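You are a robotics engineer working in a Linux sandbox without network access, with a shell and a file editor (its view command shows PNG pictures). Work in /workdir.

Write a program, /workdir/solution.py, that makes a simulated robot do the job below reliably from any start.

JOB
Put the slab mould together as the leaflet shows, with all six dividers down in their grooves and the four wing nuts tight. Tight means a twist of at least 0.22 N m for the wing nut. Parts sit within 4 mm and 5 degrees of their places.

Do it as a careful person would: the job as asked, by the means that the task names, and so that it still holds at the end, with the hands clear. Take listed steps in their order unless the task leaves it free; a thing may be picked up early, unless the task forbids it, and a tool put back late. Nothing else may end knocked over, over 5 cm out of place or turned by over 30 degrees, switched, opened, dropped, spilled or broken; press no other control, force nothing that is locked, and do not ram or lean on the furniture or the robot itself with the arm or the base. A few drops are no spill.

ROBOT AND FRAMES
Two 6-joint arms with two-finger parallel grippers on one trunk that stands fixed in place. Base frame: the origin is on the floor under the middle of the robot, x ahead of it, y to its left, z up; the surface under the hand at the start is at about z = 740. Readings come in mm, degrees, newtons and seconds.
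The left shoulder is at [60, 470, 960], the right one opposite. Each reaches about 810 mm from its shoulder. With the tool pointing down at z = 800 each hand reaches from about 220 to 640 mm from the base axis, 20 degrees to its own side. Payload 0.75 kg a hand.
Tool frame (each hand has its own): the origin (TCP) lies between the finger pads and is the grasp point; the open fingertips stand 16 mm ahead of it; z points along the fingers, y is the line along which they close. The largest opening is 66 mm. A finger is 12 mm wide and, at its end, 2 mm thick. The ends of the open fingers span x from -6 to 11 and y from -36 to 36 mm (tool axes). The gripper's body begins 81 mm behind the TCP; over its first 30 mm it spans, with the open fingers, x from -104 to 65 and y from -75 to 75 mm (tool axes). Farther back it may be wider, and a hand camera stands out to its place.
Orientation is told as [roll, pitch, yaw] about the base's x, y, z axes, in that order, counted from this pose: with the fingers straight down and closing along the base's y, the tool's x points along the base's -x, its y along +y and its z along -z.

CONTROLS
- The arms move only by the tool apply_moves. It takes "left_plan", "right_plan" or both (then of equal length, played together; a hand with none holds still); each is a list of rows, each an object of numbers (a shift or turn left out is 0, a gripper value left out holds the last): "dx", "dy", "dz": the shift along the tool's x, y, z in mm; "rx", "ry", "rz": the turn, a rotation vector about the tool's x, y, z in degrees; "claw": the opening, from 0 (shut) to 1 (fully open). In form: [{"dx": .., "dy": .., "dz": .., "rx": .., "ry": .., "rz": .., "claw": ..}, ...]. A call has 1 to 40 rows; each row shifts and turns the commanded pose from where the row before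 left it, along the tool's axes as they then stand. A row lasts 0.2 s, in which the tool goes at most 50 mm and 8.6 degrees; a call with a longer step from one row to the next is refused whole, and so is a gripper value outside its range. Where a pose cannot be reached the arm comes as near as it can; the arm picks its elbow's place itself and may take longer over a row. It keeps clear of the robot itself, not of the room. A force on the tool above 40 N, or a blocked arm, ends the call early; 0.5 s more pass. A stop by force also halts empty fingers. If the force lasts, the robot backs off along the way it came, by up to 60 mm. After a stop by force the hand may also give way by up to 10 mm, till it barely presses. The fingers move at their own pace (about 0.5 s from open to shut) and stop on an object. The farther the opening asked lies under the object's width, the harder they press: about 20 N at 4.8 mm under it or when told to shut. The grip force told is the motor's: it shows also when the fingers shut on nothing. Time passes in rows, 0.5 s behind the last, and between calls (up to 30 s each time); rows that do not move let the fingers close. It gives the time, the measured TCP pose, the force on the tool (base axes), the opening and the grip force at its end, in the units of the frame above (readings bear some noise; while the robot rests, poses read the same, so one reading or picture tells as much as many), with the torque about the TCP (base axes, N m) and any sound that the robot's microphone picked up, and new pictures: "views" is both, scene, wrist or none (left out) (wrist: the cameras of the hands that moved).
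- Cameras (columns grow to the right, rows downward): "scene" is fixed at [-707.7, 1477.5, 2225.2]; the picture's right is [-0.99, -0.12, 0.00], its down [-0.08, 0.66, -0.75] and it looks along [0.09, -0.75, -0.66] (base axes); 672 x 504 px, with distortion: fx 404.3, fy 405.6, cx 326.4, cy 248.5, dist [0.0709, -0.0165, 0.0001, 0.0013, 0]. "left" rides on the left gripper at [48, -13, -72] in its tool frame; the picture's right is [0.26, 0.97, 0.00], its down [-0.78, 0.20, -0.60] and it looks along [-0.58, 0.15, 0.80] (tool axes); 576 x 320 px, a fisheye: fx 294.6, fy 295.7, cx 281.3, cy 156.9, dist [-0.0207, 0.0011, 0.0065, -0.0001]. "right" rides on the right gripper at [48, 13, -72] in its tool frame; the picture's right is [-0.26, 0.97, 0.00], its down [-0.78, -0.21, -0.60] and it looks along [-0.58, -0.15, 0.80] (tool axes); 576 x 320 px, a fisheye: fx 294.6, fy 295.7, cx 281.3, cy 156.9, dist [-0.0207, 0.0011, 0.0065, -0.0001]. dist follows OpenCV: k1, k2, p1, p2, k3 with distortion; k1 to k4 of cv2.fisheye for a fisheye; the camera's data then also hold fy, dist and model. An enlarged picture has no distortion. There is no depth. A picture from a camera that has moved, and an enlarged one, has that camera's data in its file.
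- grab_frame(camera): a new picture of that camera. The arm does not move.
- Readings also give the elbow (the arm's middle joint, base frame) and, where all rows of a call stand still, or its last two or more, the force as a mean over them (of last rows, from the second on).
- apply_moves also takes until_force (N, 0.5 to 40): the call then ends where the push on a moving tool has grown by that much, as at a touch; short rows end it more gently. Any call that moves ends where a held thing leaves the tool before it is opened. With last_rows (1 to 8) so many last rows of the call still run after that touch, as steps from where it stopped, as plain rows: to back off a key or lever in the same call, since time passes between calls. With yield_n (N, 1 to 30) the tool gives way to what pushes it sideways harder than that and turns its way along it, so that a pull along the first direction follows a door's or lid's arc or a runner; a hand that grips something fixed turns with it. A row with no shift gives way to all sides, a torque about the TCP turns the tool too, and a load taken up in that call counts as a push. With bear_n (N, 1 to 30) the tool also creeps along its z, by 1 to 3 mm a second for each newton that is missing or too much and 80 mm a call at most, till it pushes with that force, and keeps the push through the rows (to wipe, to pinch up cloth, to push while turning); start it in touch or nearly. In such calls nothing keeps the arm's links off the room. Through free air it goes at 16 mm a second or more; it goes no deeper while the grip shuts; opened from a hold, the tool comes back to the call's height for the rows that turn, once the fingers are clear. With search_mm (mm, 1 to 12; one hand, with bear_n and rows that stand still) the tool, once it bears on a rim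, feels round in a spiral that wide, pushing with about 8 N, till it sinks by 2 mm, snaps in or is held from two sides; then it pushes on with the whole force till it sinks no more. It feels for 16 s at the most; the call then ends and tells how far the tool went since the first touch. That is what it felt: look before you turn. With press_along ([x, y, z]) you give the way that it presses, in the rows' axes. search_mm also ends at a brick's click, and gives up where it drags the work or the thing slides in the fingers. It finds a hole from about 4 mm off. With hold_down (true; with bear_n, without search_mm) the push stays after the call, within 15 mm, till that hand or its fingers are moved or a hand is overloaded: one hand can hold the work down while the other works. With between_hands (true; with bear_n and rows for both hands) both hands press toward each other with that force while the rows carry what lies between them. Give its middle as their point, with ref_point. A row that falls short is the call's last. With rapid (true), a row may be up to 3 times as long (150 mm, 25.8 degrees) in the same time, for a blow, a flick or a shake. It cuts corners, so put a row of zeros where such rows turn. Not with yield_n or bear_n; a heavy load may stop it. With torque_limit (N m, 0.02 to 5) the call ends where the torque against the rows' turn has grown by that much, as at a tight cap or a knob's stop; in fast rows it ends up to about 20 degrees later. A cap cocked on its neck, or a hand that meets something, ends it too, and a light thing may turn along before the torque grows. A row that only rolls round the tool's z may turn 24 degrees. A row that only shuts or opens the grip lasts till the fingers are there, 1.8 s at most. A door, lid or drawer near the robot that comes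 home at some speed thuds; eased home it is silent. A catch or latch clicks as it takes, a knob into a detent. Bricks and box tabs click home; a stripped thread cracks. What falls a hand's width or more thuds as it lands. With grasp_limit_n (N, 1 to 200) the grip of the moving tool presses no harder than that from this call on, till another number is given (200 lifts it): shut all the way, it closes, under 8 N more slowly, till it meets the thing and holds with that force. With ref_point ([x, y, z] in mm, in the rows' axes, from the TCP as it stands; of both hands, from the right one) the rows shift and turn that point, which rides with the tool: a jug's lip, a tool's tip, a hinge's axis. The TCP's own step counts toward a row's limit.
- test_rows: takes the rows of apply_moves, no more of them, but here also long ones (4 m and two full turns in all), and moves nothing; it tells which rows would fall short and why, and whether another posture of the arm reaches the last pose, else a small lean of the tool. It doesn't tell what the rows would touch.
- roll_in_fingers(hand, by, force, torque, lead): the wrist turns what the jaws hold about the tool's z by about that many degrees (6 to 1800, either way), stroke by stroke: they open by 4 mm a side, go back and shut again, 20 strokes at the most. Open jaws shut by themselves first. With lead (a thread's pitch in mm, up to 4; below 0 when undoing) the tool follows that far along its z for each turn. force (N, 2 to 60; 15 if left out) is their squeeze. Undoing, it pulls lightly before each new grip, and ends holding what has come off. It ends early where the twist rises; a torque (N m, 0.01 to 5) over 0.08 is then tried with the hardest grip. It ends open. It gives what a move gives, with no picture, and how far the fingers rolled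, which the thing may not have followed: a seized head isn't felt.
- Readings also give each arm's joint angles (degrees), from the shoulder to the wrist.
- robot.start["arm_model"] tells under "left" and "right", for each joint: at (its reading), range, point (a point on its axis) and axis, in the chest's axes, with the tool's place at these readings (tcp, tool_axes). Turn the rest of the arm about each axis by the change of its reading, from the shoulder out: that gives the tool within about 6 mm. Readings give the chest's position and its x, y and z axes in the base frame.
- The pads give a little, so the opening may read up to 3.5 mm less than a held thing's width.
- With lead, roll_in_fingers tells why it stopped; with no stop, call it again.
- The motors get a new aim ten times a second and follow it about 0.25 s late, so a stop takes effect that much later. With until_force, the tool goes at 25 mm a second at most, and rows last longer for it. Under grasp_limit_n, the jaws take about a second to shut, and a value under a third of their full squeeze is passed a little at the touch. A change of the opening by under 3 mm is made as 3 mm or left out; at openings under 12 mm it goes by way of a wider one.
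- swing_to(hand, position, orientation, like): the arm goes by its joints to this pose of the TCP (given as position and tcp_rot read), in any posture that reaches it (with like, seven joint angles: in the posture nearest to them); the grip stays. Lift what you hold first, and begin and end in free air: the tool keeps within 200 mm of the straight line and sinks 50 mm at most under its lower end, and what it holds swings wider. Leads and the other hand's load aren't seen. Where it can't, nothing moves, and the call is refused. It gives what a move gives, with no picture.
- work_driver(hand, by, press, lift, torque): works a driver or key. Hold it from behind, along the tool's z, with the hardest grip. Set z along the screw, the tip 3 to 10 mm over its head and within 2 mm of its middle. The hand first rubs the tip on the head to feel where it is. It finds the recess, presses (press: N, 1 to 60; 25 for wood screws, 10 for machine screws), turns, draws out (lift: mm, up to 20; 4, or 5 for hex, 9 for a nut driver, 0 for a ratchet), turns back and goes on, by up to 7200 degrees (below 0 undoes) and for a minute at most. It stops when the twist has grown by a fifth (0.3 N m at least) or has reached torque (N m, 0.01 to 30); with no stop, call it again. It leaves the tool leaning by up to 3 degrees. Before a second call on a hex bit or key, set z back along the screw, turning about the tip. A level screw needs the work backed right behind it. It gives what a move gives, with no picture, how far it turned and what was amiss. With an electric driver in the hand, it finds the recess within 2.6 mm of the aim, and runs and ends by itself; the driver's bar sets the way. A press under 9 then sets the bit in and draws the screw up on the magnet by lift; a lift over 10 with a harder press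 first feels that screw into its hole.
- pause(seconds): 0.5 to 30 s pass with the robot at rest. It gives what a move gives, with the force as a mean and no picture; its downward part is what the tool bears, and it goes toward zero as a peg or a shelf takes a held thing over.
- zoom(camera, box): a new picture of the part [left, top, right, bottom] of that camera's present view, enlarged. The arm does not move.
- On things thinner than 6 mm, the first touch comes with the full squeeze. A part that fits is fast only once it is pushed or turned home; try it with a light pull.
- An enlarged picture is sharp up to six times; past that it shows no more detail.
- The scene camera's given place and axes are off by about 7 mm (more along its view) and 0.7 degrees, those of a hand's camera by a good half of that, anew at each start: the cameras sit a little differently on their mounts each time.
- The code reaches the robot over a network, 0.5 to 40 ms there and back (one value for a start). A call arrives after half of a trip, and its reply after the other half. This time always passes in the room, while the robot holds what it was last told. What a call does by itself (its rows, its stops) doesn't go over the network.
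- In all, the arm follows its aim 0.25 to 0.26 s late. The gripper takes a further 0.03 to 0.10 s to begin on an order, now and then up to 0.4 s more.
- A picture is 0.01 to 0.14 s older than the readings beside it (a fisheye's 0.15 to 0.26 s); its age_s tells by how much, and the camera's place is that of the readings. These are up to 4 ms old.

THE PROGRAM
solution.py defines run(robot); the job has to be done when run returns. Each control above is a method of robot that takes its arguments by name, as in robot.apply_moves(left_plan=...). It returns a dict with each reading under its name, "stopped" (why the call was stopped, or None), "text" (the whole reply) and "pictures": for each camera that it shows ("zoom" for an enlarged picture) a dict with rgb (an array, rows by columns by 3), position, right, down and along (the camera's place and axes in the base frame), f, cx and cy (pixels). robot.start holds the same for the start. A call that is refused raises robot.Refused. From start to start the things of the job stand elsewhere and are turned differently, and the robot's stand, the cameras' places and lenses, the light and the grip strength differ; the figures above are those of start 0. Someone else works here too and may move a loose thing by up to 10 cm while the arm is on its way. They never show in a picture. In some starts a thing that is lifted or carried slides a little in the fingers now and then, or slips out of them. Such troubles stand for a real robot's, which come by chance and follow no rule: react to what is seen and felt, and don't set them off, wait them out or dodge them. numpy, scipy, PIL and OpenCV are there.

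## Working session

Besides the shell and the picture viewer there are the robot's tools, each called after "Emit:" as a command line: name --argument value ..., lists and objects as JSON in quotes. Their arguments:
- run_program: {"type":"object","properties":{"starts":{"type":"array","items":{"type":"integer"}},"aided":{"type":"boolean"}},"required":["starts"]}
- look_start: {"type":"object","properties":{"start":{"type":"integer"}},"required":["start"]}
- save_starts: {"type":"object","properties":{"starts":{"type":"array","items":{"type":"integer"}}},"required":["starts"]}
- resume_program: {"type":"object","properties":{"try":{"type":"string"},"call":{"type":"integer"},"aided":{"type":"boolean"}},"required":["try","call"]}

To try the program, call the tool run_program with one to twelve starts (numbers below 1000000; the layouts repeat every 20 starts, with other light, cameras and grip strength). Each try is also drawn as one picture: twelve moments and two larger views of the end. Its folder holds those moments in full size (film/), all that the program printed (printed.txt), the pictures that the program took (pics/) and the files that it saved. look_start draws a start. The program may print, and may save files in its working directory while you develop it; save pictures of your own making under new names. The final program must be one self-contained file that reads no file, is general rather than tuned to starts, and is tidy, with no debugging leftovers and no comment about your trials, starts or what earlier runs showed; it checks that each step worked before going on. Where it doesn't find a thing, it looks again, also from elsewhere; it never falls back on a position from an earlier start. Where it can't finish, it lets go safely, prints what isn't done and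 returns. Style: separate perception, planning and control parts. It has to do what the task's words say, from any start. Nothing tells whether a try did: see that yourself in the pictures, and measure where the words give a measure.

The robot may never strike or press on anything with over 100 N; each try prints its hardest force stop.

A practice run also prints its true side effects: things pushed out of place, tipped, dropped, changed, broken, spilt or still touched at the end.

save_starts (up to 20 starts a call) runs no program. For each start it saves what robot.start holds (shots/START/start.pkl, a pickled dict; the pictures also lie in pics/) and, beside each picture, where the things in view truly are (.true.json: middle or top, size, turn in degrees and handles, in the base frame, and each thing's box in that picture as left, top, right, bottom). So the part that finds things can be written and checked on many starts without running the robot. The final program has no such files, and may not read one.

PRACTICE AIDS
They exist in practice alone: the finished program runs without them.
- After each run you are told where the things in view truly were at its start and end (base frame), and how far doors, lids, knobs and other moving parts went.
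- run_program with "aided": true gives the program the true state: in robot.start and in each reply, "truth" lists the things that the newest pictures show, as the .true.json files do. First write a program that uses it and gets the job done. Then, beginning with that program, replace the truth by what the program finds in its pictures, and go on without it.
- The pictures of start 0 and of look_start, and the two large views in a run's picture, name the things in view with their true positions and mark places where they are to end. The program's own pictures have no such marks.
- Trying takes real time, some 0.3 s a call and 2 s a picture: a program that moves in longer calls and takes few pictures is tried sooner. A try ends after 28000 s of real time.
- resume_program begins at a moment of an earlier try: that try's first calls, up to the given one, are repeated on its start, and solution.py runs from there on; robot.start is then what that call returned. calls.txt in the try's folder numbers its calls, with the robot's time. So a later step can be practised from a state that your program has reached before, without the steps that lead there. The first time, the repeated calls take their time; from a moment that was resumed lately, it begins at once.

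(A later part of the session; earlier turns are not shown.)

```bash
cd /workdir; cat src/l_nuts.py src/r_nuts.py
```

```text
# ----------------------------------------------------------------------------
# Planning: grips on nuts and places to set them down
# ----------------------------------------------------------------------------

# The ways to hold a nut: the opening before, the least and the largest gap after, the point between the pads.
NUT_HOLDS = {
    "hub": (38.0, 13.5, 18.0, np.array([0.0, 0.0, 6.0])),
    "tips": (54.0, 35.5, 41.0, np.array([0.0, 0.0, 16.0])),
    "wing": (38.0, 16.5, 25.0, np.array([15.0, 0.0, 13.5])),
}
HUB_GRIP_Z = 17.5
TOPPLING_TILT, RIGHTING_LEAN, SHIFTING_COST = 24, 34, 60


def nut_access(belief, room, hand, T, hold):
    return floor_access(belief, room, hand, T, NUT_HOLDS[hold][0])


def hub_grip(heading):
    """The tool's pose in the nut's frame, with the fingers on the hub beside the wings."""
    return tool_pose((0, 0, HUB_GRIP_Z), heading) @ shift(x=-1)


def hub_grips():
    """Grips (strain, pose in the nut's frame) on an upright nut."""
    for heading, skew, rise in itertools.product((0, 180), (0, -12, 12), (0, 2, 4)):
        yield 0.5 * abs(skew) + 3 * rise, shift(z=rise) @ hub_grip(heading + skew)


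def pinch(T, point, across, lean, depth):
    """A grip on a point of a nut at T that closes along a line in the world, and leans about it from the steepest."""
    ahead = unit(across[2] * across - UP)
    tool = shift(*apply(T, point))
    tool[:3, :3] = np.c_[np.cross(across, ahead), across, ahead]
    return inv(T) @ tool @ rot_y(lean) @ shift(-PAD[0], 0, -depth)


def tip_grips(T, leans, shares=(1, 0.5, 0), depths=range(3, 14)):
    """Grips across the wing tips of a fallen nut, leaning towards its top."""
    tips = NUT_HOLDS["tips"][3] + np.outer((-1, 1), (WING_SPAN / 2, 0, 0))
    for side, lean, share, depth in itertools.product((-1, 1), leans, shares, depths):
        across = unit(side * T[:3, 0] * (1, 1, share))
        grip = pinch(T, NUT_HOLDS["tips"][3], across, lean * np.sign(np.cross(T[:3, 2], across)[2]), depth)
        shallow = max(apply(inv(grip), tips)[:, 2].max() - 10, 0)
        if shallow < 4.5:
            yield shallow ** 2 + 0.3 * angle_between(across, side * T[:3, 0]), grip


def wing_grips(T):
    """Grips on the lower and the upper edge of one wing of a fallen nut."""
    for wing, side, lean, depth in itertools.product((-1, 1), (-1, 1), range(-24, 25, 8), range(7, 14, 2)):
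        yield (0.2 * abs(lean) + 0.4 * (depth - 7) ** 2,
               pinch(T, NUT_HOLDS["wing"][3] * (wing, 1, 1), side * T[:3, 2], lean, depth))


def free_spots(belief, hand, name):
    """Spots (cost, point) on a holder's floor that have room for a nut, the best first."""
    room, shoulder = Room(belief, [name]), belief.arms[hand].shoulder
    holder = "wall holder" if hand == "left" else "divider holder"
    grid = (np.linspace(26 - half, half - 26, int(half / 5)) for half in MESHES[holder].high[:2])
    rated, spots = [], []
    for x, y in itertools.product(*grid):
        spot, width = apply(belief.pose(holder), (x, y, HOLDER_FLOOR)), 0
        while width < 54 and room.clearance(np.c_[circle(*spot[:2], width, 14), np.full(14, spot[2] + 9)]) > 6:
            width += 9
        if width > 18:
            rated.append((0.5 * (54 - width) + 0.04 * abs(norm((spot - shoulder)[:2]) - 370), spot))
    for cost, spot in sorted(rated, key=lambda option: option[0]):
        if all(norm(spot - other) > 24 for _, other in spots):
            spots.append((cost, spot))
    return spots[:12]


def plan_release(belief, hand, name, hold, grip, spots):
    """The cost of letting go of a fallen nut, and the nut's pose for it.

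    It is so nearly upright that it falls on its foot; failing that, it lies the way that suits the next grip.
    """
    room, best, options = Room(belief, [name]), (np.inf, None), []
    fingers = hand_points(NUT_HOLDS[hold][2])
    points = np.r_[NUT_POINTS, apply(grip, fingers[fingers[:, 2] > -20])]
    for lean in range(-44, 45, 4):
        turned = tool_pose((0, 0, 0), 0, lean) @ inv(grip)
        tilt, roll = tilt_of(turned), abs(np.arcsin(turned[2, 0])) / RAD
        turned = shift(*-apply(turned, NUT_MIDDLE / 2)[:2], -apply(turned, points)[:, 2].min()) @ turned
        if tilt <= TOPPLING_TILT:
            options.append((0.3 * tilt + 0.02 * tilt ** 2, turned))
        elif abs(tilt - 90) < 15 and roll < 26:
            options.append((SHIFTING_COST + 0.5 * roll + 0.5 * abs(tilt - 90), turned))
    for strain, turned in sorted(options, key=lambda option: option[0]):
        for (cost, spot), heading in itertools.product(spots, range(0, 360, 20)):
            T, cost = planar(*spot, heading) @ turned, cost + strain
            if cost < best[0] - 2:
                cost += nut_access(belief, room, hand, T @ grip, hold)
            if cost < best[0] - 2 and strain >= SHIFTING_COST:
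                cost += min(20, *(nut_access(belief, room, hand, shift(z=1) @ T @ next_grip, "tips")
                                  for _, next_grip in tip_grips(T, [RIGHTING_LEAN], [1], [12])))
            if cost < best[0] - 2:
                best = (cost, T)
    return best


def plan_nut_grip(belief, name, hand):
    """The best way (cost, hold, grip) to take a nut: by its hub, or so that it can be righted, or else shifted."""
    room, T, best = Room(belief, [name]), belief.pose(name), (np.inf, None, None)

    def best_of(hold, grips):
        return cheapest((strain + nut_access(belief, room, hand, T @ grip, hold), grip) for strain, grip in grips)

    if belief.arms[hand].stretch(tool_pose(T[:3, 3], 0)) > STRETCH_LIMIT + 100:
        return best
    if tilt_of(T) < 45:
        cost, grip = best_of("hub", hub_grips())
        return cost, "hub", grip
    spots = free_spots(belief, hand, name)
    for hold, grips in (*(("tips", tip_grips(T, leans)) for leans in ((44, 40), (36, 32), (28, 24))),
                        ("wing", wing_grips(T)), ("tips", tip_grips(T, range(-16, 17, 8)))):
        cost, grip = best_of(hold, grips)
        if cost + SHIFTING_COST * (hold == "wing") < best[0]:
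            best = cheapest([best, (cost + plan_release(belief, hand, name, hold, grip, spots)[0], hold, grip)])
    return best


def plan_staging(belief, name):
    """A pose on top of a side wall at which one hand can leave a nut for the other."""
    base, room = belief.pose("base"), Room(belief, [name])

    def cost(T):
        return sum(min(nut_access(belief, room, hand, T @ hub_grip(heading), "hub")
                       + 0.01 * belief.arms[hand].stretch(T @ hub_grip(heading)) for heading in (0, 180))
                   for hand in HANDS)

    places = [base @ shift(u, side * (STUD_V + 1), MOULD_TOP) for u in range(-92, 93, 23) for side in (-1, 1)]
    best = min(places, key=cost)
    return best if cost(best) < np.inf else None


def screwing_hand(belief, stud):
    """The hand that stands better over a stud."""
    point = apply(belief.pose("base"), (*stud, STUD_TOP + HUB_GRIP_Z))

    def comfort(hand):
        T = tool_pose(point, bearing(belief.arms[hand].shoulder, point))
        return min(ease(belief, hand, T), 30 if hand == "left" else 25)

    return max(HANDS, key=comfort)
# ----------------------------------------------------------------------------
# Control: taking, righting and screwing down nuts
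# ----------------------------------------------------------------------------

STUD_RISE = STUD_TOP - MOULD_TOP
TWIST_SEATED, TWIST_TIGHT = 0.16, 0.48
SWING_OPENING, LOWEST_GRIP = 62.0, 21.5


def spot_nut(hands, hand, name, spot):
    """Search for a nut around a point, and enter it in the belief. True if there is one."""
    belief = hands.belief
    if name in belief.bodies:
        belief.forget(name)
    fit = find_nut(belief, hands.close_up(hand, spot, 45), spot, name)
    if fit is not None:
        fit.commit()
        belief.adopt(fit.belief)
    return fit is not None


def sight_nut(hands, hand, name, spread, least=0.5):
    """Measure a nut that may have moved a little. True if it shows."""
    belief = hands.belief
    belief.loosen(name, spread, NUT_MIDDLE)
    fit = Fit(belief, [hands.close_up(hand, middle_of(belief, name), 38)])
    if showing(fit, [name])[1] > least:
        fit.commit()
        return True
    return False


def inspect_nut(hands, name):
    """Look closely at a fallen nut from two sides, as one view leaves its height and roll in doubt."""
    belief = hands.belief
    hand = hands.nearer(middle_of(belief, name))
    for swerve, spread in ((-55, (2.5, 2.5, 2.5, 5, 5, 8)), (55, np.full(6, 0.2))):
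        point = middle_of(belief, name)
        hands.see(hands.view_of(hand, point, 215, swerve, SLANT))
        if not sight_nut(hands, hand, name, spread) and not spot_nut(hands, hand, name, point):
            raise Moved(name)


def take_nut(hands, hand, name, hold, grip):
    belief = hands.belief
    opening, least, most, middle = NUT_HOLDS[hold]
    spread = np.array((0.8, 0.8, 0.1, 0, 0, 2) if hold == "hub" else (0.6, 0.6, 0.6, 1.5, 1.5, 3))
    hands.travel({hand: raised(belief.pose(name) @ grip, 45)}, {hand: opening})
    hands.look(hand)
    if not sight_nut(hands, hand, name, spread):
        spot_nut(hands, hand, name, middle_of(belief, name))
        raise Moved(name)
    belief.failed_grips.append(belief.pose(name) @ grip)
    hands.approach(hand, belief.pose(name) @ grip, 1.0)
    sight_nut(hands, hand, name, spread / 2, 0.4)
    hands.settle(hand, belief.pose(name) @ grip, 1.0, upright=0.9)
    if not least < hands.grip(hand, 0) < most:
        belief.forget(name)
        if belief.gap[hand] > 1.5:
            hands.go(hand, shift(z=1) @ belief.pose(hand), claw=opening, rest=4)
        raise Trouble(f"the {hand} hand did not get hold of the {name}")
    belief.failed_grips.pop()
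    local = inv(belief.pose(hand)) @ belief.pose(name)
    local = shift(y=-apply(local, middle)[1]) @ local
    belief.put(name, "nut", hand, local @ rot_z(180 * (local[0, 0] > 0)), np.zeros(6))
    hands.withdraw(hand, 30, speed=10)
    check_held_nut(hands, hand, name, (0.7, 0.3, 0.4, 1.5, 1.5, 3) if hold == "hub" else (1.2, 1.2, 1.5, 4, 4, 5))


def check_held_nut(hands, hand, name, spread):
    if not (sight_nut(hands, hand, name, spread) or sight_nut(hands, hand, name, (2, 2, 2, 10, 10, 10))):
        raise Trouble(f"the {name} has slipped in the {hand} hand")


def set_nut_down(hands, hand, name, place):
    """Put a held nut down in the pose that place() gives, and see how it has come to rest."""
    belief = hands.belief

    def target(rise):
        return shift(z=rise) @ place() @ inv(belief.bodies[name].local)

    hands.travel({hand: target(30)})
    hands.look(hand)
    check_held_nut(hands, hand, name, (0.5, 0.5, 0.4, 2, 2, 2))
    hands.go(hand, target(4), speed=12)
    hands.settle(hand, target(3), 1.0)
    hands.go(hand, target(-1.2), speed=4, touching=True)
    spot = middle_of(belief, name)
    belief.forget(name)
    hands.grip(hand, max(belief.gap[hand] + 14, 36))
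    hands.withdraw(hand, 45, speed=10)
    if not spot_nut(hands, hand, name, spot):
        raise Trouble(f"the {name} did not stay where it was put")


def roll_rows(angle, step):
    count = int(abs(angle) / step) + 1
    return [{"rz": float(angle / count)}] * count


class Screwing:
    """Sets a nut on a stud and runs it down. Turns are headings counted from straight ahead of the shoulder."""

    FIRST_TURN, LAST_TURN = 155.0, -85.0

    def __init__(self, hands, hand, name, stud):
        self.hands, self.belief, self.hand, self.name, self.stud = hands, hands.belief, hand, name, stud
        self.ahead = bearing(self.belief.arms[hand].shoulder, self.foot())

    def foot(self):
        """Where the stud comes out of the wall."""
        return apply(self.belief.pose("base"), (*self.stud, MOULD_TOP))

    def turn(self):
        return wrap(yaw_of(self.belief.pose(self.hand) @ TOOL_DOWN) - self.ahead)

    def offset(self):
        """Where the nut is, counted from its place on the wall."""
        return self.belief.pose(self.name)[:3, 3] - self.foot()

    def at(self, height, turn, aside=(0, 0)):
        """The hand's pose with the nut that it holds this high over the wall."""
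        local = self.belief.bodies[self.name].local
        return planar(*self.foot() + (*aside, height), self.ahead + turn + yaw_of(TOOL_DOWN @ local)) @ inv(local)

    def check(self, slip):
        nudge_mould(self.belief)
        self.hands.look(self.hand)
        check_held_nut(self.hands, self.hand, self.name, np.multiply(slip, (1, 0.2, 0.7, 1, 3, 3)))

    def feel(self, width):
        """Rub the nut lightly on the stud's end, steering by the readings, till it sinks."""
        aside, height = np.zeros(2), STUD_RISE + 2.5
        for _ in range(6):
            poses = []
            for k in range(12):
                height = max(height - 0.5, STUD_RISE - 5)
                shiver = width * (k < 11) * np.array([np.sin(k * np.pi / 2), np.sin(k * np.pi / 2.7)])
                poses.append(self.at(height, self.FIRST_TURN, aside + shiver))
            self.hands.shiver(self.hand, poses)
            if self.offset()[2] < STUD_RISE - 2.5:
                self.hands.go(self.hand, self.at(STUD_RISE - 8, self.FIRST_TURN), speed=2, touching=True)
                return
            if self.offset()[2] < STUD_RISE + 1.5:
                aside = np.clip(aside - 0.8 * self.offset()[:2], -5, 5)

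    def start(self):
        """Put the held nut on the stud and give it its first turn under a light push."""
        hands, hand = self.hands, self.hand
        hands.travel({hand: self.at(STUD_RISE + 20, self.FIRST_TURN)})
        self.check(0.6)
        for attempt in range(5):
            hands.go(hand, self.at(STUD_RISE + 5, self.FIRST_TURN), speed=8)
            self.check(0.2)
            hands.settle(hand, self.at(STUD_RISE + 3, self.FIRST_TURN), 0.7, upright=1.2)
            self.feel(1.0 + 0.4 * attempt)
            self.check(0.8)
            if self.offset()[2] < STUD_RISE - 3 and norm(self.offset()[:2]) < 2.5:
                break
            hands.withdraw(hand, STUD_RISE + 8 - self.offset()[2], speed=6)
        else:
            raise Trouble(f"the {self.name} does not go onto its stud")
        height = self.offset()[2]
        turns = np.linspace(self.FIRST_TURN, self.LAST_TURN, 4)[1:]
        hands.go(hand, *(self.at(height - 2.5, turn) for turn in turns), touching=True)
        self.rest_on_stud(height - 0.5, 1.0)
        hands.go(hand, self.belief.pose(hand), touching=True, rest=0)

    def rest_on_stud(self, height, doubt):
        """Enter the nut as sitting on the stud, its wings across the fingers."""
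        local = planar(*self.stud, MOULD_TOP + height, self.ahead + self.turn() - yaw_of(self.belief.pose("base")))
        self.belief.put(self.name, "nut", "base", local, (0.15, 0.15, doubt, 0.3, 0.3, 7))

    def sight(self):
        """Measure the mould, and how the nut stands on its stud."""
        hands, belief, fits = self.hands, self.belief, []
        nudge_mould(belief, 5.0)
        hands.look(self.hand)
        nudge_mould(belief)
        belief.loosen(self.name, (0, 0, 0.5, 0, 0, 9))
        view = hands.close_up(self.hand, middle_of(belief, self.name), 38)
        for turn in (0, 20, -20, 45, -45, 70, -70, 90):
            twin = belief.copy()
            twin.bodies[self.name].local = twin.bodies[self.name].local @ rot_z(turn)
            fits.append(Fit(twin, [view]))
            if showing(fits[-1], [self.name])[1] > 0.65:
                break
        fit = max(fits, key=lambda fit: showing(fit, [self.name])[1])
        if showing(fit, [self.name])[1] < 0.4:
            raise Trouble(f"the {self.name} does not show on its stud")
        fit.commit()
        belief.adopt(fit.belief)

    def poised(self, turn):
        """The hand's pose for a grip on the hub, with the fingertips well clear of the wall."""
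        rise = max(self.offset()[2] + HUB_GRIP_Z, LOWEST_GRIP)
        return tool_pose(self.foot() + rise * UP, self.ahead + turn)

    def wing_turn(self):
        """The turn, far back, at which the fingers stand beside the wings."""
        return wrap(yaw_of(self.belief.pose(self.name)) - self.ahead - 50, 180) + 50

    def regrip(self, looking):
        """Open, line up over the stud, go back and shut on the hub again. True if it is held."""
        hands, hand = self.hands, self.hand
        hands.grip(hand, SWING_OPENING, 2)
        hands.rebase(hand)
        if looking or norm(hands.miss(hand, self.poised(self.turn()))[:2]) > 2.5:
            self.sight()
        hands.settle(hand, self.poised(self.turn()), 1.3, upright=1.3)
        hands.roll(hand, roll_rows(self.turn() - self.wing_turn(), 23) + [{"rz": 0.0}, {"claw": 0.0}])
        return -3.5 < self.belief.gap[hand] - 2 * HUB_RADIUS < 1.0

    def twist(self):
        return self.hands.reply[self.hand + "_wrist_torque"][2]

    def stroke(self):
        """Turn forward as far as the wrist goes. True if the nut resists."""
        angle = self.turn() - self.LAST_TURN
        free = self.hands.roll(self.hand, roll_rows(angle, 19), torque_limit=TWIST_SEATED)
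        self.rest_on_stud(max(self.offset()[2] - angle / 360, 0), 0.6)
        return not free or self.twist() > 2 * TWIST_SEATED

    def tighten(self):
        """Turn on in small steps. True once the twist is surely enough."""
        twists = [0.0]
        while len(twists) < 13 and min(twists[-2:]) < TWIST_TIGHT:
            self.hands.roll(self.hand, [{"rz": 4.0}] + [{"rz": 0.0}] * 3)
            twists.append(self.twist())
        self.rest_on_stud(self.offset()[2], 1.0)
        return min(twists[-2:]) >= TWIST_TIGHT and self.belief.gap[self.hand] > HUB_HEIGHT

    def run_down(self):
        """Turn the nut that sits on the stud till it is tight on the wall."""
        hands, hand, misses = self.hands, self.hand, 0
        if norm(hands.miss(hand, self.poised(0))[:3]) > 15:
            hands.travel({hand: shift(z=45) @ self.poised(0)}, {hand: SWING_OPENING})
            self.sight()
            hands.approach(hand, self.poised(0))
        for count in range(36):
            if not self.regrip(count % 4 == 0 or misses > 0):
                misses += 1
                if misses > 3:
                    raise Trouble(f"the {hand} hand does not get hold of the {self.name}")
                continue
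            misses = 0
            if self.stroke() and self.tighten():
                break
        else:
            raise Trouble(f"the {self.name} does not get tight")
        hands.grip(hand, SWING_OPENING, 2)
        hands.withdraw(hand, 30)
        self.sight()
        if self.offset()[2] > 2.5:
            raise Trouble(f"the {self.name} is tight above the wall")
```

```bash
cd /workdir; cat src/z_job.py
```

```text
# ----------------------------------------------------------------------------
# The job
# ----------------------------------------------------------------------------

SEARCH_SPOTS = [(470, 430), (460, -200), (480, 130), (450, -30), (470, 290), (450, -400), (470, 600), (600, 130)]
HOLDERS = ("wall holder", "divider holder")
ATTEMPTS = 6
NUTS = [f"nut #{k}" for k in range(len(STUDS))]
NUT_SEATS = {f"wing nut {k + 1}": STUDS[index] for k, index in enumerate((0, 3, 1, 2))}


class Job:
    def __init__(self, robot):
        self.belief = Belief(robot.start)
        self.hands = Hands(robot, self.belief)
        self.filled, self.fastened, self.done = {}, {}, []
        self.vain_searches = 0

    def search(self, kind):
        """Find the base or a holder: where it was last, else all over the table."""
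        belief, hands = self.belief, self.hands
        spots = SEARCH_SPOTS
        if kind in belief.bodies:
            spots = [belief.pose(kind)[:2, 3]] + sorted(spots, key=lambda spot: norm(belief.pose(kind)[:2, 3] - spot))
            belief.forget(kind)
        others = [belief.pose(name)[:2, 3] for name in SLOTS if name in belief.visible()]
        for spot in spots:
            if any(norm(other - spot) < 120 for other in others):
                continue
            for _ in range(3):
                point = np.array([*spot, TABLE_Z])
                fit = find_board(belief, hands.view_of(hands.nearer(point), point, 470), kind)
                if fit is None:
                    break
                found = fit.belief.pose(kind)[:2, 3]
                if norm(found - spot) < 75:
                    fit.commit()
                    belief.adopt(fit.belief)
                    return
                spot = found
        raise Trouble(f"the {kind} can't be found")

    def survey(self):
        """Find the things and the table's edge, and learn the arms' errors by looking from many postures.

        Till the base has tied the two arms together, each heeds only its own holder: a divider is easily
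        taken for its neighbour.
        """
        belief, hands, fronts = self.belief, self.hands, []
        hands.park(*HANDS)
        for kind in HOLDERS:
            if kind not in belief.visible():
                self.search(kind)
        for hand in HANDS:
            holder = min(HOLDERS, key=lambda name: norm(belief.pose(name)[:3, 3] - belief.arms[hand].shoulder))
            point = belief.pose(holder)[:3, 3] - (50, 0, 0)
            for how in ((380,), (290, -75, (16, 8, 0, -8)), (290, 75, (-12, -4, 4, 12))):
                hands.see(hands.view_of(hand, point, *how), only=holder)
            hands.park(hand)
        if "base" not in belief.visible():
            self.search("base")
        base = belief.pose("base")[:3, 3]
        for hand, only in ((hands.nearer(base), "base"), (OTHER[hands.nearer(base)], "base"), *zip(HANDS, [None] * 2)):
            point = base - (60, 0, 0) if only else (300, 0.43 * belief.arms[hand].shoulder[1], TABLE_Z)
            view = hands.view_of(hand, point, 400)
            hands.see(view, only=only)
            fronts.append(table_front(belief, view))
            hands.park(hand)
        belief.front = np.median(fronts)
        belief.back = apply(belief.pose("base"), MESHES["base"].tris.reshape(-1, 3))[:, 0].max() + 15

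    def place_base(self):
        """Bring the base to where the hands reach all four studs from straight above."""
        for stage in range(6):
            path = plan_haul(self.belief, 6 + 3 * stage)
            if path is None:
                return
            path, grips = plan_stage(self.belief, path)
            if path is None:
                raise Trouble("no two studs of the base are within reach")
            haul(self.hands, path, grips)

    def search_plate(self, name):
        """Find a wall or a divider that has fallen or been moved."""
        belief, hands, kind, clues = self.belief, self.hands, self.belief.bodies[name].kind, []
        last = np.r_[middle_of(belief, name)[:2], TABLE_Z + 20]
        for offset in ((0, 0, 0), (-100, 0, 0), (0, 130, 0), (0, -130, 0)):
            for how in ((-65, SLANT), (65, SLANT), (0, STEEP)):
                view = hands.view_of(hands.nearer(last + offset), last + offset, 390, *how)
                hands.see(view)
                clues.append(Clues(belief, view, kind))
            fit = find_plate(belief, view, name, clues, standing_places(belief, kind))
            if fit is not None:
                fit.commit()
                belief.adopt(fit.belief)
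                if inspect_plate(hands, name):
                    return
                belief.forget(name)
        raise Trouble(f"the {name} can't be found")

    def spare_plates(self, kind):
        """The parts of a kind that are not in a seat yet; lost ones are searched for first."""
        names = [name for name, body in self.belief.bodies.items()
                 if body.kind == kind and name not in self.filled.values()]
        for name in names:
            if not self.belief.bodies[name].known:
                self.search_plate(name)
        return names

    def fetch_plate(self, names, seat):
        """Take one of these parts for a seat; one that has fallen goes first."""
        fallen = [name for name in names if self.belief.bodies[name].parent not in HOLDERS]
        plan = fallen and plan_fetch(self.belief, fallen, seat) or plan_fetch(self.belief, names, seat)
        if plan is None:
            raise Trouble(f"no hand can take the {names[0]}")
        take_plate(self.hands, *plan)

    def hand_over(self, name, seat):
        belief, kind = self.belief, self.belief.bodies[name].kind
        hold = (0, belief.carrier(name), inv(belief.bodies[name].local))
        *_, grip, meeting = plan_pass(belief, kind, [hold], seating_holds(belief, Room(belief), kind, seat))
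        if grip is None:
            raise Trouble(f"the {name} can't be handed over")
        pass_plate(self.hands, name, grip, meeting)

    def fill(self, seat):
        """Put a wall or a divider into its seat."""
        belief = self.belief

        def place():
            return seat_pose(belief, seat, self.filled)

        for _ in range(4):
            names = self.spare_plates(SEATS[seat][0])
            name = next((name for name in names if belief.carrier(name) or is_seated(belief, name, place())), None)
            if name is None:
                self.fetch_plate(names, place())
            elif belief.carrier(name) is None:
                belief.attach(name, "base")
                self.filled[seat] = name
                return
            elif (turn := seating_turn(belief, name, place())) is None:
                self.hand_over(name, place())
            else:
                seating = Seating(self.hands, name, lambda: place() @ turn)
                seating.insert()
                seating.release()
                self.filled[seat] = name
                return
        raise Trouble("no grip serves to seat the part")

    def loose_nuts(self):
        return [name for name in nuts_of(self.belief) if name not in self.fastened.values()]

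    def search_nuts(self, wanted, places=None):
        """Look over the wall holder, then further and further around it, till so many loose nuts are known."""
        belief, hands = self.belief, self.hands
        holder = belief.pose("wall holder")
        around = np.array([(x, y, TABLE_Z) for x in (300, 480) for y in range(-400, 701, 180)])
        lost = [middle_of(belief, name) for name in NUTS if name in belief.bodies and not belief.bodies[name].known]
        points = [*(np.r_[point[:2], TABLE_Z] for point in lost),
                  *apply(holder, [(-100, -45, 0), (40, -90, 0), (20, 90, 0)]),
                  *sorted(around, key=lambda point: norm(point - holder[:3, 3]))]
        for point, swerve in itertools.product(points[:places if self.vain_searches < 2 else 3], (0, 60)):
            if len(self.loose_nuts()) >= wanted:
                return
            hand = hands.nearer(point)
            view = hands.view_of(hand, point, 320, swerve)
            hands.see(view)
            for spot in nut_candidates(belief, view, point)[:6]:
                names = [name for name in NUTS if name not in belief.visible()]
                if names and not behind_known_nut(belief, view, spot):
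                    spot_nut(hands, hand, names[0], spot)
        self.vain_searches += places is None and len(self.loose_nuts()) < wanted

    def fallen_nuts(self):
        return [name for name in self.loose_nuts() if tilt_of(self.belief.pose(name)) > 45]

    def right_nut(self, name):
        """Stand a fallen nut up on a holder, or lay it there so that this can be done next. False if it can't be had."""
        belief, hands = self.belief, self.hands
        inspect_nut(hands, name)
        if name not in self.fallen_nuts():
            return True
        cost, hold, grip, hand = cheapest((*plan_nut_grip(belief, name, hand), hand) for hand in HANDS)
        if cost == np.inf:
            return False
        spots = free_spots(belief, hand, name)
        place = plan_release(belief, hand, name, hold, grip, spots)[1]
        take_nut(hands, hand, name, hold, grip)
        _, place = cheapest([plan_release(belief, hand, name, hold, inv(belief.bodies[name].local), spots),
                             (1e6, place @ grip @ belief.bodies[name].local)])
        set_nut_down(hands, hand, name, lambda: place)
        return True

    def gather_nuts(self):
        """Find the nuts, and take those that have rolled off the holder out of the base's way."""
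        self.search_nuts(len(NUTS), 3)
        for name in self.fallen_nuts():
            _, y, z = apply(inv(self.belief.pose("wall holder")), middle_of(self.belief, name))
            if z < HOLDER_FLOOR + 6 and y < -0.3 * WALL_HOLDER[1]:
                self.right_nut(name)

    def stand_nuts_up(self):
        self.search_nuts(len(NUTS))
        for _ in range(4):
            for name in self.fallen_nuts():
                self.right_nut(name)

    def fetch_nut(self, hand):
        """Get a nut into a hand by its hub, righting it and passing it on as needed."""
        belief, hands = self.belief, self.hands
        for _ in range(8):
            self.search_nuts(1)
            upright = [name for name in self.loose_nuts() if name not in self.fallen_nuts()]
            cost, taker, name, grip = cheapest(
                [(cost + 40 * (taker != hand), taker, name, grip) for name, taker in itertools.product(upright, HANDS)
                 for cost, _, grip in [plan_nut_grip(belief, name, taker)]] + [(np.inf, None, None, None)])
            if cost == np.inf:
                if not any(self.right_nut(name) for name in self.fallen_nuts()):
                    raise Trouble("no further nut can be found and reached")
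                continue
            take_nut(hands, taker, name, "hub", grip)
            if taker == hand:
                return
            stage = plan_staging(belief, name)
            if stage is None:
                raise Trouble("no place to pass a nut on")
            heading = bearing(belief.arms[taker].shoulder, stage[:3, 3])
            local = inv(belief.pose("base")) @ stage @ rot_z(180 * (abs(wrap(yaw_of(stage) - heading)) > 90))
            set_nut_down(hands, taker, name, lambda: belief.pose("base") @ local)
        raise Trouble("no nut could be made ready")

    def fasten(self, stud):
        """Screw a nut down on a stud."""
        hands, hand = self.hands, screwing_hand(self.belief, stud)
        if stud not in self.fastened:
            self.fetch_nut(hand)
            name = hands.load_of(hand)
            Screwing(hands, hand, name, stud).start()
            self.fastened[stud] = name
        Screwing(hands, hand, self.fastened[stud], stud).run_down()

    def lay_nuts_aside(self):
        """Put down a nut that a hand is left with."""
        belief = self.belief
        for hand in HANDS:
            name = self.hands.load_of(hand)
            if name in NUTS:
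                spot, grip = free_spots(belief, hand, name)[0][1], inv(belief.bodies[name].local)
                T = tool_pose((0, 0, 0), bearing(belief.arms[hand].shoulder, spot)) @ inv(grip)
                T = shift(*spot - (*T[:2, 3], apply(T, NUT_POINTS)[:, 2].min())) @ T
                set_nut_down(self.hands, hand, name, lambda: T)

    def recover(self, trouble):
        """After a step that failed: get the hands out, and find what has been moved."""
        for hand in HANDS:
            self.hands.retreat(hand)
        if isinstance(trouble, Moved) and trouble.name in SLOTS:
            before = self.belief.pose(trouble.name)
            self.search(trouble.name)
            if np.abs(to_vector(inv(before) @ self.belief.pose(trouble.name))[[0, 1, 5]] / (12, 12, 4)).max() < 1:
                self.belief.false_alarms.append(trouble.name)
        self.lay_nuts_aside()

    def review(self):
        """Look at the mould from two sides at once, and strike off what is not in its place."""
        belief, hands = self.belief, self.hands
        hands.park(*HANDS)
        middle = apply(belief.pose("base"), (0, 0, MOULD_TOP))
        for hand in HANDS:
            nudge_mould(belief, 3.0)
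            hands.attend(hand, middle)
        for name in self.filled.values():
            belief.loosen(name, (0.5, 0.5, 1.2, 0.5, 0.5, 0.2), PLATE_MIDDLE)
        hands.see(*(hands.close_up(hand, middle, 190) for hand in HANDS))
        for seat, name in self.filled.items():
            if seat in self.done and not is_seated(belief, name, belief.pose("base") @ SEATS[seat][1], 4.0):
                self.done.remove(seat)

    def let_go(self):
        """Put down what the hands still hold, and take them away."""
        self.recover(None)
        for name in filter(None, map(self.hands.load_of, HANDS)):
            place = plan_rest(self.belief, name)
            if place is not None:
                leave_plate(self.hands, name, place)
        self.hands.park(*HANDS)

    def steps(self):
        """The steps (label, method, arguments) in the leaflet's order."""
        return ([("survey", self.survey, ()), ("gathering the nuts", self.gather_nuts, ()),
                 ("placing the base", self.place_base, ())]
                + [(seat, self.fill, (seat,)) for seat in SEATS] + [("standing the nuts up", self.stand_nuts_up, ())]
                + [(label, self.fasten, (stud,)) for label, stud in NUT_SEATS.items()] + [("review", self.review, ())])

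    def attempt(self, label, step, arguments=()):
        """Do a step, recovering from troubles and trying again. True if it is done."""
        trouble = None
        for _ in range(ATTEMPTS):
            try:
                if trouble is not None:
                    self.recover(trouble)
                step(*arguments)
                return True
            except Exception as new:
                trouble = new
                print(f"{label}: {trouble}")
        return False

    def work(self):
        for label, step, arguments in self.steps():
            if label in self.done:
                continue
            if self.attempt(label, step, arguments):
                self.done.append(label)
            elif label == "survey" or label in SEATS or not self.attempt("letting go", self.let_go):
                break
        self.attempt("letting go", self.let_go)
        missing = [label for label in (*SEATS, *NUT_SEATS) if label not in self.done]
        print("Not done: " + ", ".join(missing) if missing else "The mould is together and its nuts are tight.")


def run(robot):
    Job(robot).work()
```

```bash
cd /workdir; cat src/a_common.py src/b_shapes.py src/c_arm.py
```

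```text
"""Assemble the slab mould with two arms.

The file has five parts: geometry (poses, meshes, the arms), perception (a joint
estimate of the things and of the arms' errors, fed by edges in the pictures),
planning (grips, reach, clearance), control (moves and skills) and the job.
Lengths are in mm and angles in degrees throughout.
"""
import copy
import itertools

import cv2
import numpy as np
from scipy import ndimage
from scipy.spatial.transform import Rotation

# ----------------------------------------------------------------------------
# Geometry: poses
# ----------------------------------------------------------------------------

HANDS = ("left", "right")
OTHER = {"left": "right", "right": "left"}
RAD = np.pi / 180
UP = np.array([0.0, 0.0, 1.0])


def shift(x=0.0, y=0.0, z=0.0):
    T = np.eye(4)
    T[:3, 3] = x, y, z
    return T


def _turn(i, j, angle):
    T = np.eye(4)
    T[i, i] = T[j, j] = np.cos(angle * RAD)
    T[j, i] = np.sin(angle * RAD)
    T[i, j] = -T[j, i]
    return T


def rot_x(angle):
    return _turn(1, 2, angle)


def rot_y(angle):
    return _turn(2, 0, angle)


def rot_z(angle):
    return _turn(0, 1, angle)


def inv(T):
    out = np.eye(4)
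    out[:3, :3] = T[:3, :3].T
    out[:3, 3] = -T[:3, :3].T @ T[:3, 3]
    return out


def to_pose(v):
    """The pose for a shift and a rotation vector."""
    T = shift(*v[:3])
    T[:3, :3] = cv2.Rodrigues(np.asarray(v[3:], float) * RAD)[0]
    return T


def to_vector(T):
    return np.r_[T[:3, 3], Rotation.from_matrix(T[:3, :3]).as_rotvec(degrees=True)]


def apply(T, points):
    return np.asarray(points, float) @ T[:3, :3].T + T[:3, 3]


def blend(A, B, share):
    """The pose that lies this share of the way from A to B."""
    return A @ to_pose(to_vector(inv(A) @ B) * share)


def turn_about(point, vector):
    """The rotation by a rotation vector about a point."""
    return shift(*point) @ to_pose(np.r_[0, 0, 0, vector]) @ shift(*-np.asarray(point))


def adjoint(T):
    """Maps a small motion in the frame T to a twist about the world's origin."""
    R, t = T[:3, :3], T[:3, 3]
    A = np.zeros((6, 6))
    A[:3, :3] = R
    A[:3, 3:] = np.cross(t, R.T).T * RAD
    A[3:, 3:] = R * RAD
    return A


def norm(v):
    return np.linalg.norm(v, axis=-1)


def unit(v):
    v = np.asarray(v, float)
    return v / (norm(v)[..., None] + 1e-12)


def wrap(angle, period=360.0):
    return (angle + period / 2) % period - period / 2


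def yaw_of(T):
    return np.arctan2(T[1, 0], T[0, 0]) / RAD


def bearing(start, end):
    return np.arctan2(end[1] - start[1], end[0] - start[0]) / RAD


def angle_between(a, b):
    return np.arccos(np.clip(unit(a) @ unit(b), -1, 1)) / RAD


def tilt_of(T):
    return angle_between(T[:3, 2], UP)


def planar(x, y, z, yaw):
    return shift(x, y, z) @ rot_z(yaw)


# ----------------------------------------------------------------------------
# Geometry: the things as meshes
# ----------------------------------------------------------------------------

TABLE_Z = 740.0
BASE_SIZE = (320.0, 226.0, 18.0)
STUD_U, STUD_V, STUD_TOP = 139.0, 95.0, 80.0
HEIGHT = 50.0
MOULD_TOP = BASE_SIZE[2] + HEIGHT
HOLDER_FLOOR = 10.0
END_U = 119.0
LONG_V = 29.0
SHORT_U = (-69.0, -23.0, 23.0, 69.0)
GROOVE_DEPTH, END_GROOVE, GROOVE = 6.0, 13.5, 5.5
SLOT, SLOT_DEPTH, LEAD_IN, CORNER = 5.8, 25.7, 2.0, 2.0
LENGTH = {"side": 304.0, "end": 179.0, "long": 235.0, "short": 179.0}
THICKNESS = {"side": 20.0, "end": 12.0, "long": 4.0, "short": 4.0}
LOOSE = (*LENGTH, "nut")
HUB_RADIUS, HUB_HEIGHT, BORE_RADIUS, WING_THICKNESS, WING_SPAN = 8.5, 12.0, 3.25, 5.7, 40.0
WING = [(6.0, 2.6), (13.8, 4.4), (19.8, 12.0), (19.8, 20.2), (18.8, 22.7), (16.5, 23.8), (12.2, 23.8), (10.0, 22.6),
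        (6.0, 12.0)]
NUT_MIDDLE = np.array([0.0, 0.0, 12.0])
TIP_Z = 15.5
MAX_GAP = 66.0

# Colour of an upward face, and how much darker (in log brightness) an upright one is.
MATERIALS = {
    "table": ((135, 148, 150), 0.0),
    "base": ((238, 208, 135), 0.6),
    "holder": ((205, 172, 102), 0.45),
    "side": ((250, 218, 135), 0.7),
    "sink": ((200, 170, 95), 0.0),
    "end": ((188, 138, 92), 0.6),
    "long": ((245, 243, 238), 0.45),
    "short": ((120, 165, 198), 0.65),
    "steel": ((150, 140, 118), 0.0),
    "nut": ((58, 60, 63), 0.0),
    "bore": ((22, 20, 18), 0.0),
    "robot": ((38, 36, 34), 0.0),
}


def tones(rgb, floor=12.0):
    """Log brightness, red against green and blue against both."""
    r, g, b = np.moveaxis(np.log(np.asarray(rgb, np.float32) + np.float32(floor)), -1, 0)
    return np.stack([0.3 * r + 0.55 * g + 0.15 * b, r - g, b - (r + g) / 2], -1)


def triangulate(ring):
    """Ear clipping of a flat ring of points."""
    normal = np.cross(ring, np.roll(ring, -1, 0)).sum(0)
    left, out = list(range(len(ring))), []
    while len(left) > 2:
        for k in range(len(left)):
            ear = [left[k - 1], left[k], left[(k + 1) % len(left)]]
            a, b, c = ring[ear]
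            rest = ring[[i for i in left if i not in ear]]
            sides = [np.cross(q - p, rest - p) @ normal > -1e-6 for p, q in ((a, b), (b, c), (c, a))]
            if np.cross(b - a, c - b) @ normal > 1e-6 and not np.all(sides, 0).any():
                out.append(ear)
                left.pop(k)
                break
        else:
            break
    return out


class Mesh:
    """Triangles that hide and collide, and edges that are looked for in pictures."""

    def __init__(self):
        self.tris, self.tri_look, self.edges, self.solids = [], [], [], []

    def loft(self, low, high, material, blur=0.05, solid=True):
        """Add the solid between two rings. blur: how ill-defined its edges are (None: not sought)."""
        low, high = np.array(low, float), np.array(high, float)
        if np.cross(low, np.roll(low, -1, 0)).sum(0) @ (high - low).mean(0) < 0:
            low, high = low[::-1], high[::-1]
        low2, high2 = np.roll(low, -1, 0), np.roll(high, -1, 0)
        wall = unit(np.cross(high2 - low, high - low2))
        cap = unit(np.cross(low, low2).sum(0))
        ears = np.array(triangulate(low))
        tris = [*np.stack([low, low2, high2], 1), *np.stack([low, high2, high], 1),
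                *high[ears], *low[ears[:, ::-1]]]
        colour, shade = MATERIALS[material]
        self.tris += tris
        self.tri_look += [np.r_[tones(colour), shade]] * len(tris)
        if blur is not None:
            for i in range(len(low)):
                self.edges += [(low[i], low2[i], wall[i], -cap, blur), (high[i], high2[i], wall[i], cap, blur),
                               (low[i], high[i], wall[i], wall[i - 1], blur)]
        if solid:
            both = np.r_[low, high]
            self.solids.append((both.min(0), both.max(0)))
        return self

    def upright(self, outline, z0, z1, material, **how):
        return self.loft([(x, y, z0) for x, y in outline], [(x, y, z1) for x, y in outline], material, **how)

    def plate(self, outline, thickness, material, **how):
        return self.loft([(x, -thickness / 2, z) for x, z in outline],
                         [(x, thickness / 2, z) for x, z in outline], material, **how)

    def box(self, xs, ys, zs, material, **how):
        return self.upright(rectangle(xs, ys), *zs, material, **how)

    def done(self):
        self.tris, self.tri_look = np.array(self.tris), np.array(self.tri_look)
        self.normals = unit(np.cross(self.tris[:, 1] - self.tris[:, 0], self.tris[:, 2] - self.tris[:, 0]))
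        corners = self.tris.reshape(-1, 3)
        self.low, self.high = corners.min(0), corners.max(0)
        self.centre, self.radius = (self.low + self.high) / 2, norm(self.high - self.low) / 2
        self.solids = np.array(self.solids)
        rows = [np.zeros((0, 15))]
        for index, (a, b, n0, n1, blur) in enumerate(self.edges):
            count = max(1, int(norm(b - a) / 1.2))
            share = (np.arange(count)[:, None] + 0.5) / count
            rows.append(np.c_[a + share * (b - a), np.tile(np.r_[(b - a) / count, n0, n1, blur, index], (count, 1)),
                              np.arange(count) - count // 2])
        self.samples = np.concatenate(rows)
        return self


def rectangle(xs, ys):
    return [(xs[0], ys[0]), (xs[1], ys[0]), (xs[1], ys[1]), (xs[0], ys[1])]


def circle(x, y, radius, count=20):
    angles = (np.arange(count) + 0.5) * 2 * np.pi / count
    return np.c_[x + radius * np.cos(angles), y + radius * np.sin(angles)]


def wall_mesh(kind, grooves):
    """A wall along x that stands on z = 0, with its grooves (place, width) towards +y."""
    a, b = LENGTH[kind] / 2, THICKNESS[kind] / 2
    outline = [(a, b), (a, -b), (-a, -b), (-a, b)]
    for x, width in sorted(grooves):
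        outline += [(x - width / 2, b), (x - width / 2, b - GROOVE_DEPTH),
                    (x + width / 2, b - GROOVE_DEPTH), (x + width / 2, b)]
    mesh = Mesh().upright(outline, 0, HEIGHT, kind)
    if kind == "side":
        for x in (-STUD_U, STUD_U):
            mesh.upright(circle(x, 0, 5.6), HEIGHT - 0.5, HEIGHT + 0.01, "sink", blur=0.1, solid=False)
    return mesh.done()


def divider_mesh(kind, slots, open_at_top):
    a = LENGTH[kind] / 2
    outline = [(a - CORNER, 0), (a, CORNER), (a, HEIGHT - CORNER), (a - CORNER, HEIGHT), (CORNER - a, HEIGHT),
               (-a, HEIGHT - CORNER), (-a, CORNER), (CORNER - a, 0)]
    for x in sorted(slots):
        w = SLOT / 2
        outline += [(x - w - LEAD_IN, 0), (x - w, 1.5 * LEAD_IN), (x - w, SLOT_DEPTH),
                    (x + w, SLOT_DEPTH), (x + w, 1.5 * LEAD_IN), (x + w + LEAD_IN, 0)]
    if open_at_top:
        outline = [(x, HEIGHT - z) for x, z in outline]
    return Mesh().plate(outline, THICKNESS[kind], kind).done()


STUDS = [(u * STUD_U, v * STUD_V) for u in (-1, 1) for v in (-1, 1)]


def base_mesh():
    a, b, top = BASE_SIZE[0] / 2, BASE_SIZE[1] / 2, BASE_SIZE[2]
    mesh = Mesh().box((-a, a), (-b, b), (0, top), "base", blur=0.2)
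    for u, v in STUDS:
        mesh.upright(circle(u, v, 3.0, 12), top, STUD_TOP - 1.0, "steel", blur=0.15)
    return mesh.done()


def holder_mesh(size, slots, ribs):
    """A floor with ribs across it that leave a gap for each part."""
    a, b = size[0] / 2, size[1] / 2
    mesh = Mesh().box((-a, a), (-b, b), (0, HOLDER_FLOOR), "holder", blur=0.25)
    bounds = sorted([-b, b] + [y + sign * (THICKNESS[kind] / 2 + 1) for kind, _, y in slots for sign in (-1, 1)])
    for x, ys in itertools.product(ribs, zip(bounds[::2], bounds[1::2])):
        mesh.box((x - 7, x + 7), ys, (HOLDER_FLOOR, 24.0), "holder", blur=None)
    return mesh.done()


def nut_mesh():
    mesh = Mesh().upright(circle(0, 0, HUB_RADIUS), 0, HUB_HEIGHT, "nut", blur=0.1)
    mesh.upright(circle(0, 0, BORE_RADIUS, 16), -0.01, HUB_HEIGHT + 0.01, "bore", blur=0.1, solid=False)
    for sign in (-1, 1):
        mesh.plate([(sign * x, z) for x, z in WING], WING_THICKNESS, "nut", blur=0.25)
    return mesh.done()


# Sections of a finger: tool z, x from and to, inner and outer face from the half opening.
FINGER = [(TIP_Z, -1.9, 7.8, 0.0, 1.3), (-27.5, -17.0, 16.9, 4.2, 19.6), (-58.0, -28.0, 33.0, 6.5, 26.0)]
KNUCKLE = [((16, 31), (12, 27), (-58, -47)), ((-28, 33), (6.5, 34), (-76, -58))]
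# Boxes of the gripper's rail, body, bracket and camera.
PALM = [((-24, 28), (-76, 76), (-102, -76)), ((-26, 30), (-26, 26), (-215, -102)),
        ((-106, -26), (-26, 26), (-145, -92)), ((28, 67), (-34, 34), (-111, -65))]


def finger_mesh(sign):
    rings = [[(x, sign * y, z) for x, y in rectangle((x0, x1), (y0, y1))] for z, x0, x1, y0, y1 in FINGER]
    mesh = Mesh().loft(rings[0], rings[1], "robot", blur=0.1).loft(rings[1], rings[2], "robot", blur=None)
    for xs, ys, zs in KNUCKLE:
        mesh.box(xs, sign * np.array(ys), zs, "robot", blur=None)
    return mesh.done()


def palm_mesh():
    mesh = Mesh()
    for xs, ys, zs in PALM:
        mesh.box(xs, ys, zs, "robot", blur=None)
    return mesh.done()


def build_meshes():
    return {
        "base": base_mesh(),
        "side": wall_mesh("side", [(-END_U, END_GROOVE), (END_U, END_GROOVE)] + [(u, GROOVE) for u in SHORT_U]),
        "end": wall_mesh("end", [(-LONG_V, GROOVE), (LONG_V, GROOVE)]),
        "long": divider_mesh("long", SHORT_U, True),
        "short": divider_mesh("short", (-LONG_V, LONG_V), False),
        "nut": nut_mesh(),
        "wall holder": holder_mesh(WALL_HOLDER, WALL_SLOTS, (-5, 115)),
        "divider holder": holder_mesh(DIVIDER_HOLDER, DIVIDER_SLOTS, (-48, 48)),
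        "finger+": finger_mesh(1),
        "finger-": finger_mesh(-1),
        "palm": palm_mesh(),
        "forearm": Mesh().box((-45, 45), (-45, 45), (-40, 350), "robot", blur=None).done(),
    }


# The holders' frames have x along the parts that stand in them. Slots: kind and place.
WALL_HOLDER, DIVIDER_HOLDER = (310.0, 190.0), (245.0, 236.0)
WALL_SLOTS = [("end", 55.0, -70.0), ("end", 55.0, -26.0), ("side", 0.0, 20.0), ("side", 0.0, 70.0)]
DIVIDER_SLOTS = [(kind, 0.0, y) for kind, y in zip(["long"] * 2 + ["short"] * 4, range(100, -101, -40))]

SLOTS = {"base": [], "wall holder": WALL_SLOTS, "divider holder": DIVIDER_SLOTS}

MESHES = build_meshes()


# ----------------------------------------------------------------------------
# Geometry: the arms
# ----------------------------------------------------------------------------

TOOL_DOWN = rot_y(180)
COMPLIANCE = 1 / (np.array([75.0, 480.0, 400.0, 40.0, 90.0, 11.0]) * RAD)


def read_pose(reply, hand):
    roll, pitch, yaw = reply[hand + "_tcp_rot"]
    return shift(*reply[hand + "_position"]) @ rot_z(yaw) @ rot_y(pitch) @ rot_x(roll) @ TOOL_DOWN


def tool_pose(point, heading, lean=0.0):
    """The tool with its camera looking along a heading, the fingers leaning that way by lean."""
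    return shift(*point) @ rot_z(heading) @ rot_y(-lean) @ TOOL_DOWN


class Arm:
    """Waist, shoulder and elbow, then a spherical wrist."""

    def __init__(self, start, hand):
        model = start["arm_model"][hand]
        points = np.array(model["point"]) + np.round(start["chest position"])
        self.shoulder = points[1]
        self.mirror = np.sign(model["axis"][0][2])
        upper = points[3] - points[1]
        self.upper, self.fore = norm(upper), norm(points[5] - points[3])
        self.tool = norm(np.subtract(model["tcp"], model["point"][5]))
        heading = rot_z(self.mirror * model["at"][0])[:3, 0]
        self.crook = np.arctan2(upper @ heading, upper[2]) / RAD - model["at"][1]
        self.low, self.high = np.delete(np.array(model["range"]), 2, 0).T
        self.reach = self.upper + self.fore
        self.hand = hand

    def read(self, reply):
        """The joint readings, refined by the finer reading of the tool's pose."""
        q = np.delete(np.array(reply[self.hand + "_joint angles"], float), 2)
        T = self.forward(q)
        J = np.linalg.solve(adjoint(T), self.twists(q))
        miss = to_vector(inv(T) @ read_pose(reply, self.hand))
        return q + np.linalg.solve(J.T @ J + 0.02 * np.eye(6), J.T @ miss)

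    def frames(self, q):
        """The frame behind each joint, and the tool's."""
        waist = shift(*self.shoulder) @ rot_z(self.mirror * q[0])
        upper = waist @ rot_y(q[1] + self.crook)
        fore = upper @ shift(z=self.upper) @ rot_y(q[2] - self.crook)
        roll = fore @ shift(z=self.fore) @ rot_z(self.mirror * q[3])
        wrist = roll @ rot_y(q[4])
        return waist, upper, fore, roll, wrist, wrist @ rot_z(self.mirror * q[5]) @ shift(z=self.tool)

    def forward(self, q):
        return self.frames(q)[-1]

    def twists(self, q):
        """The tool's twist about the world's origin for a degree of each joint."""
        frames = np.array(self.frames(q))
        axes = np.array([T[:3, 1] if k in (1, 2, 4) else self.mirror * T[:3, 2] for k, T in enumerate(frames)])
        return np.r_[np.cross(frames[:, :3, 3], axes).T, axes.T] * RAD

    def stretch(self, T):
        """How far the wrist is from the shoulder."""
        return norm(T[:3, 3] - self.tool * T[:3, 2] - self.shoulder)

    def inverse(self, T):
        """Joint angles with the elbow up and the wrist bent down; None beyond reach."""
        w = T[:3, 3] - self.tool * T[:3, 2] - self.shoulder
        cosine = (w @ w - self.upper ** 2 - self.fore ** 2) / (2 * self.upper * self.fore)
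        if abs(cosine) >= 1:
            return None
        bend = np.arccos(cosine)
        heading = np.arctan2(w[1], w[0]) / RAD
        lean = (np.arctan2(np.hypot(w[0], w[1]), w[2])
                - np.arctan2(self.fore * np.sin(bend), self.upper + self.fore * cosine)) / RAD
        M = (rot_z(heading) @ rot_y(lean + bend / RAD))[:3, :3].T @ T[:3, :3]
        return np.array([self.mirror * heading, lean - self.crook, bend / RAD + self.crook,
                         self.mirror * np.arctan2(M[1, 2], M[0, 2]) / RAD, np.arccos(np.clip(M[2, 2], -1, 1)) / RAD,
                         self.mirror * np.arctan2(M[2, 1], -M[2, 0]) / RAD])

    def yielding(self, q, force):
        """How far the joints give way when the tool exerts this force."""
        if force is None:
            return np.zeros(6)
        wrench = np.r_[force, np.cross(self.forward(q)[:3, 3], force)]
        return COMPLIANCE * (wrench @ self.twists(q)) / RAD / 1000

    def load(self, q):
        """Gravity's moment on each joint, for a unit weight at each of three places along the arm."""
        frames = self.frames(q)
        places = [frames[2][:3, 3], frames[3][:3, 3], apply(frames[5], (-10, 0, -110))]
        twists = self.twists(q) / RAD
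        moments = np.array([-(twists[:3].T + np.cross(twists[3:].T, p))[:, 2] for p in places]) / 300
        moments[0, 2:] = 0
        return moments
```

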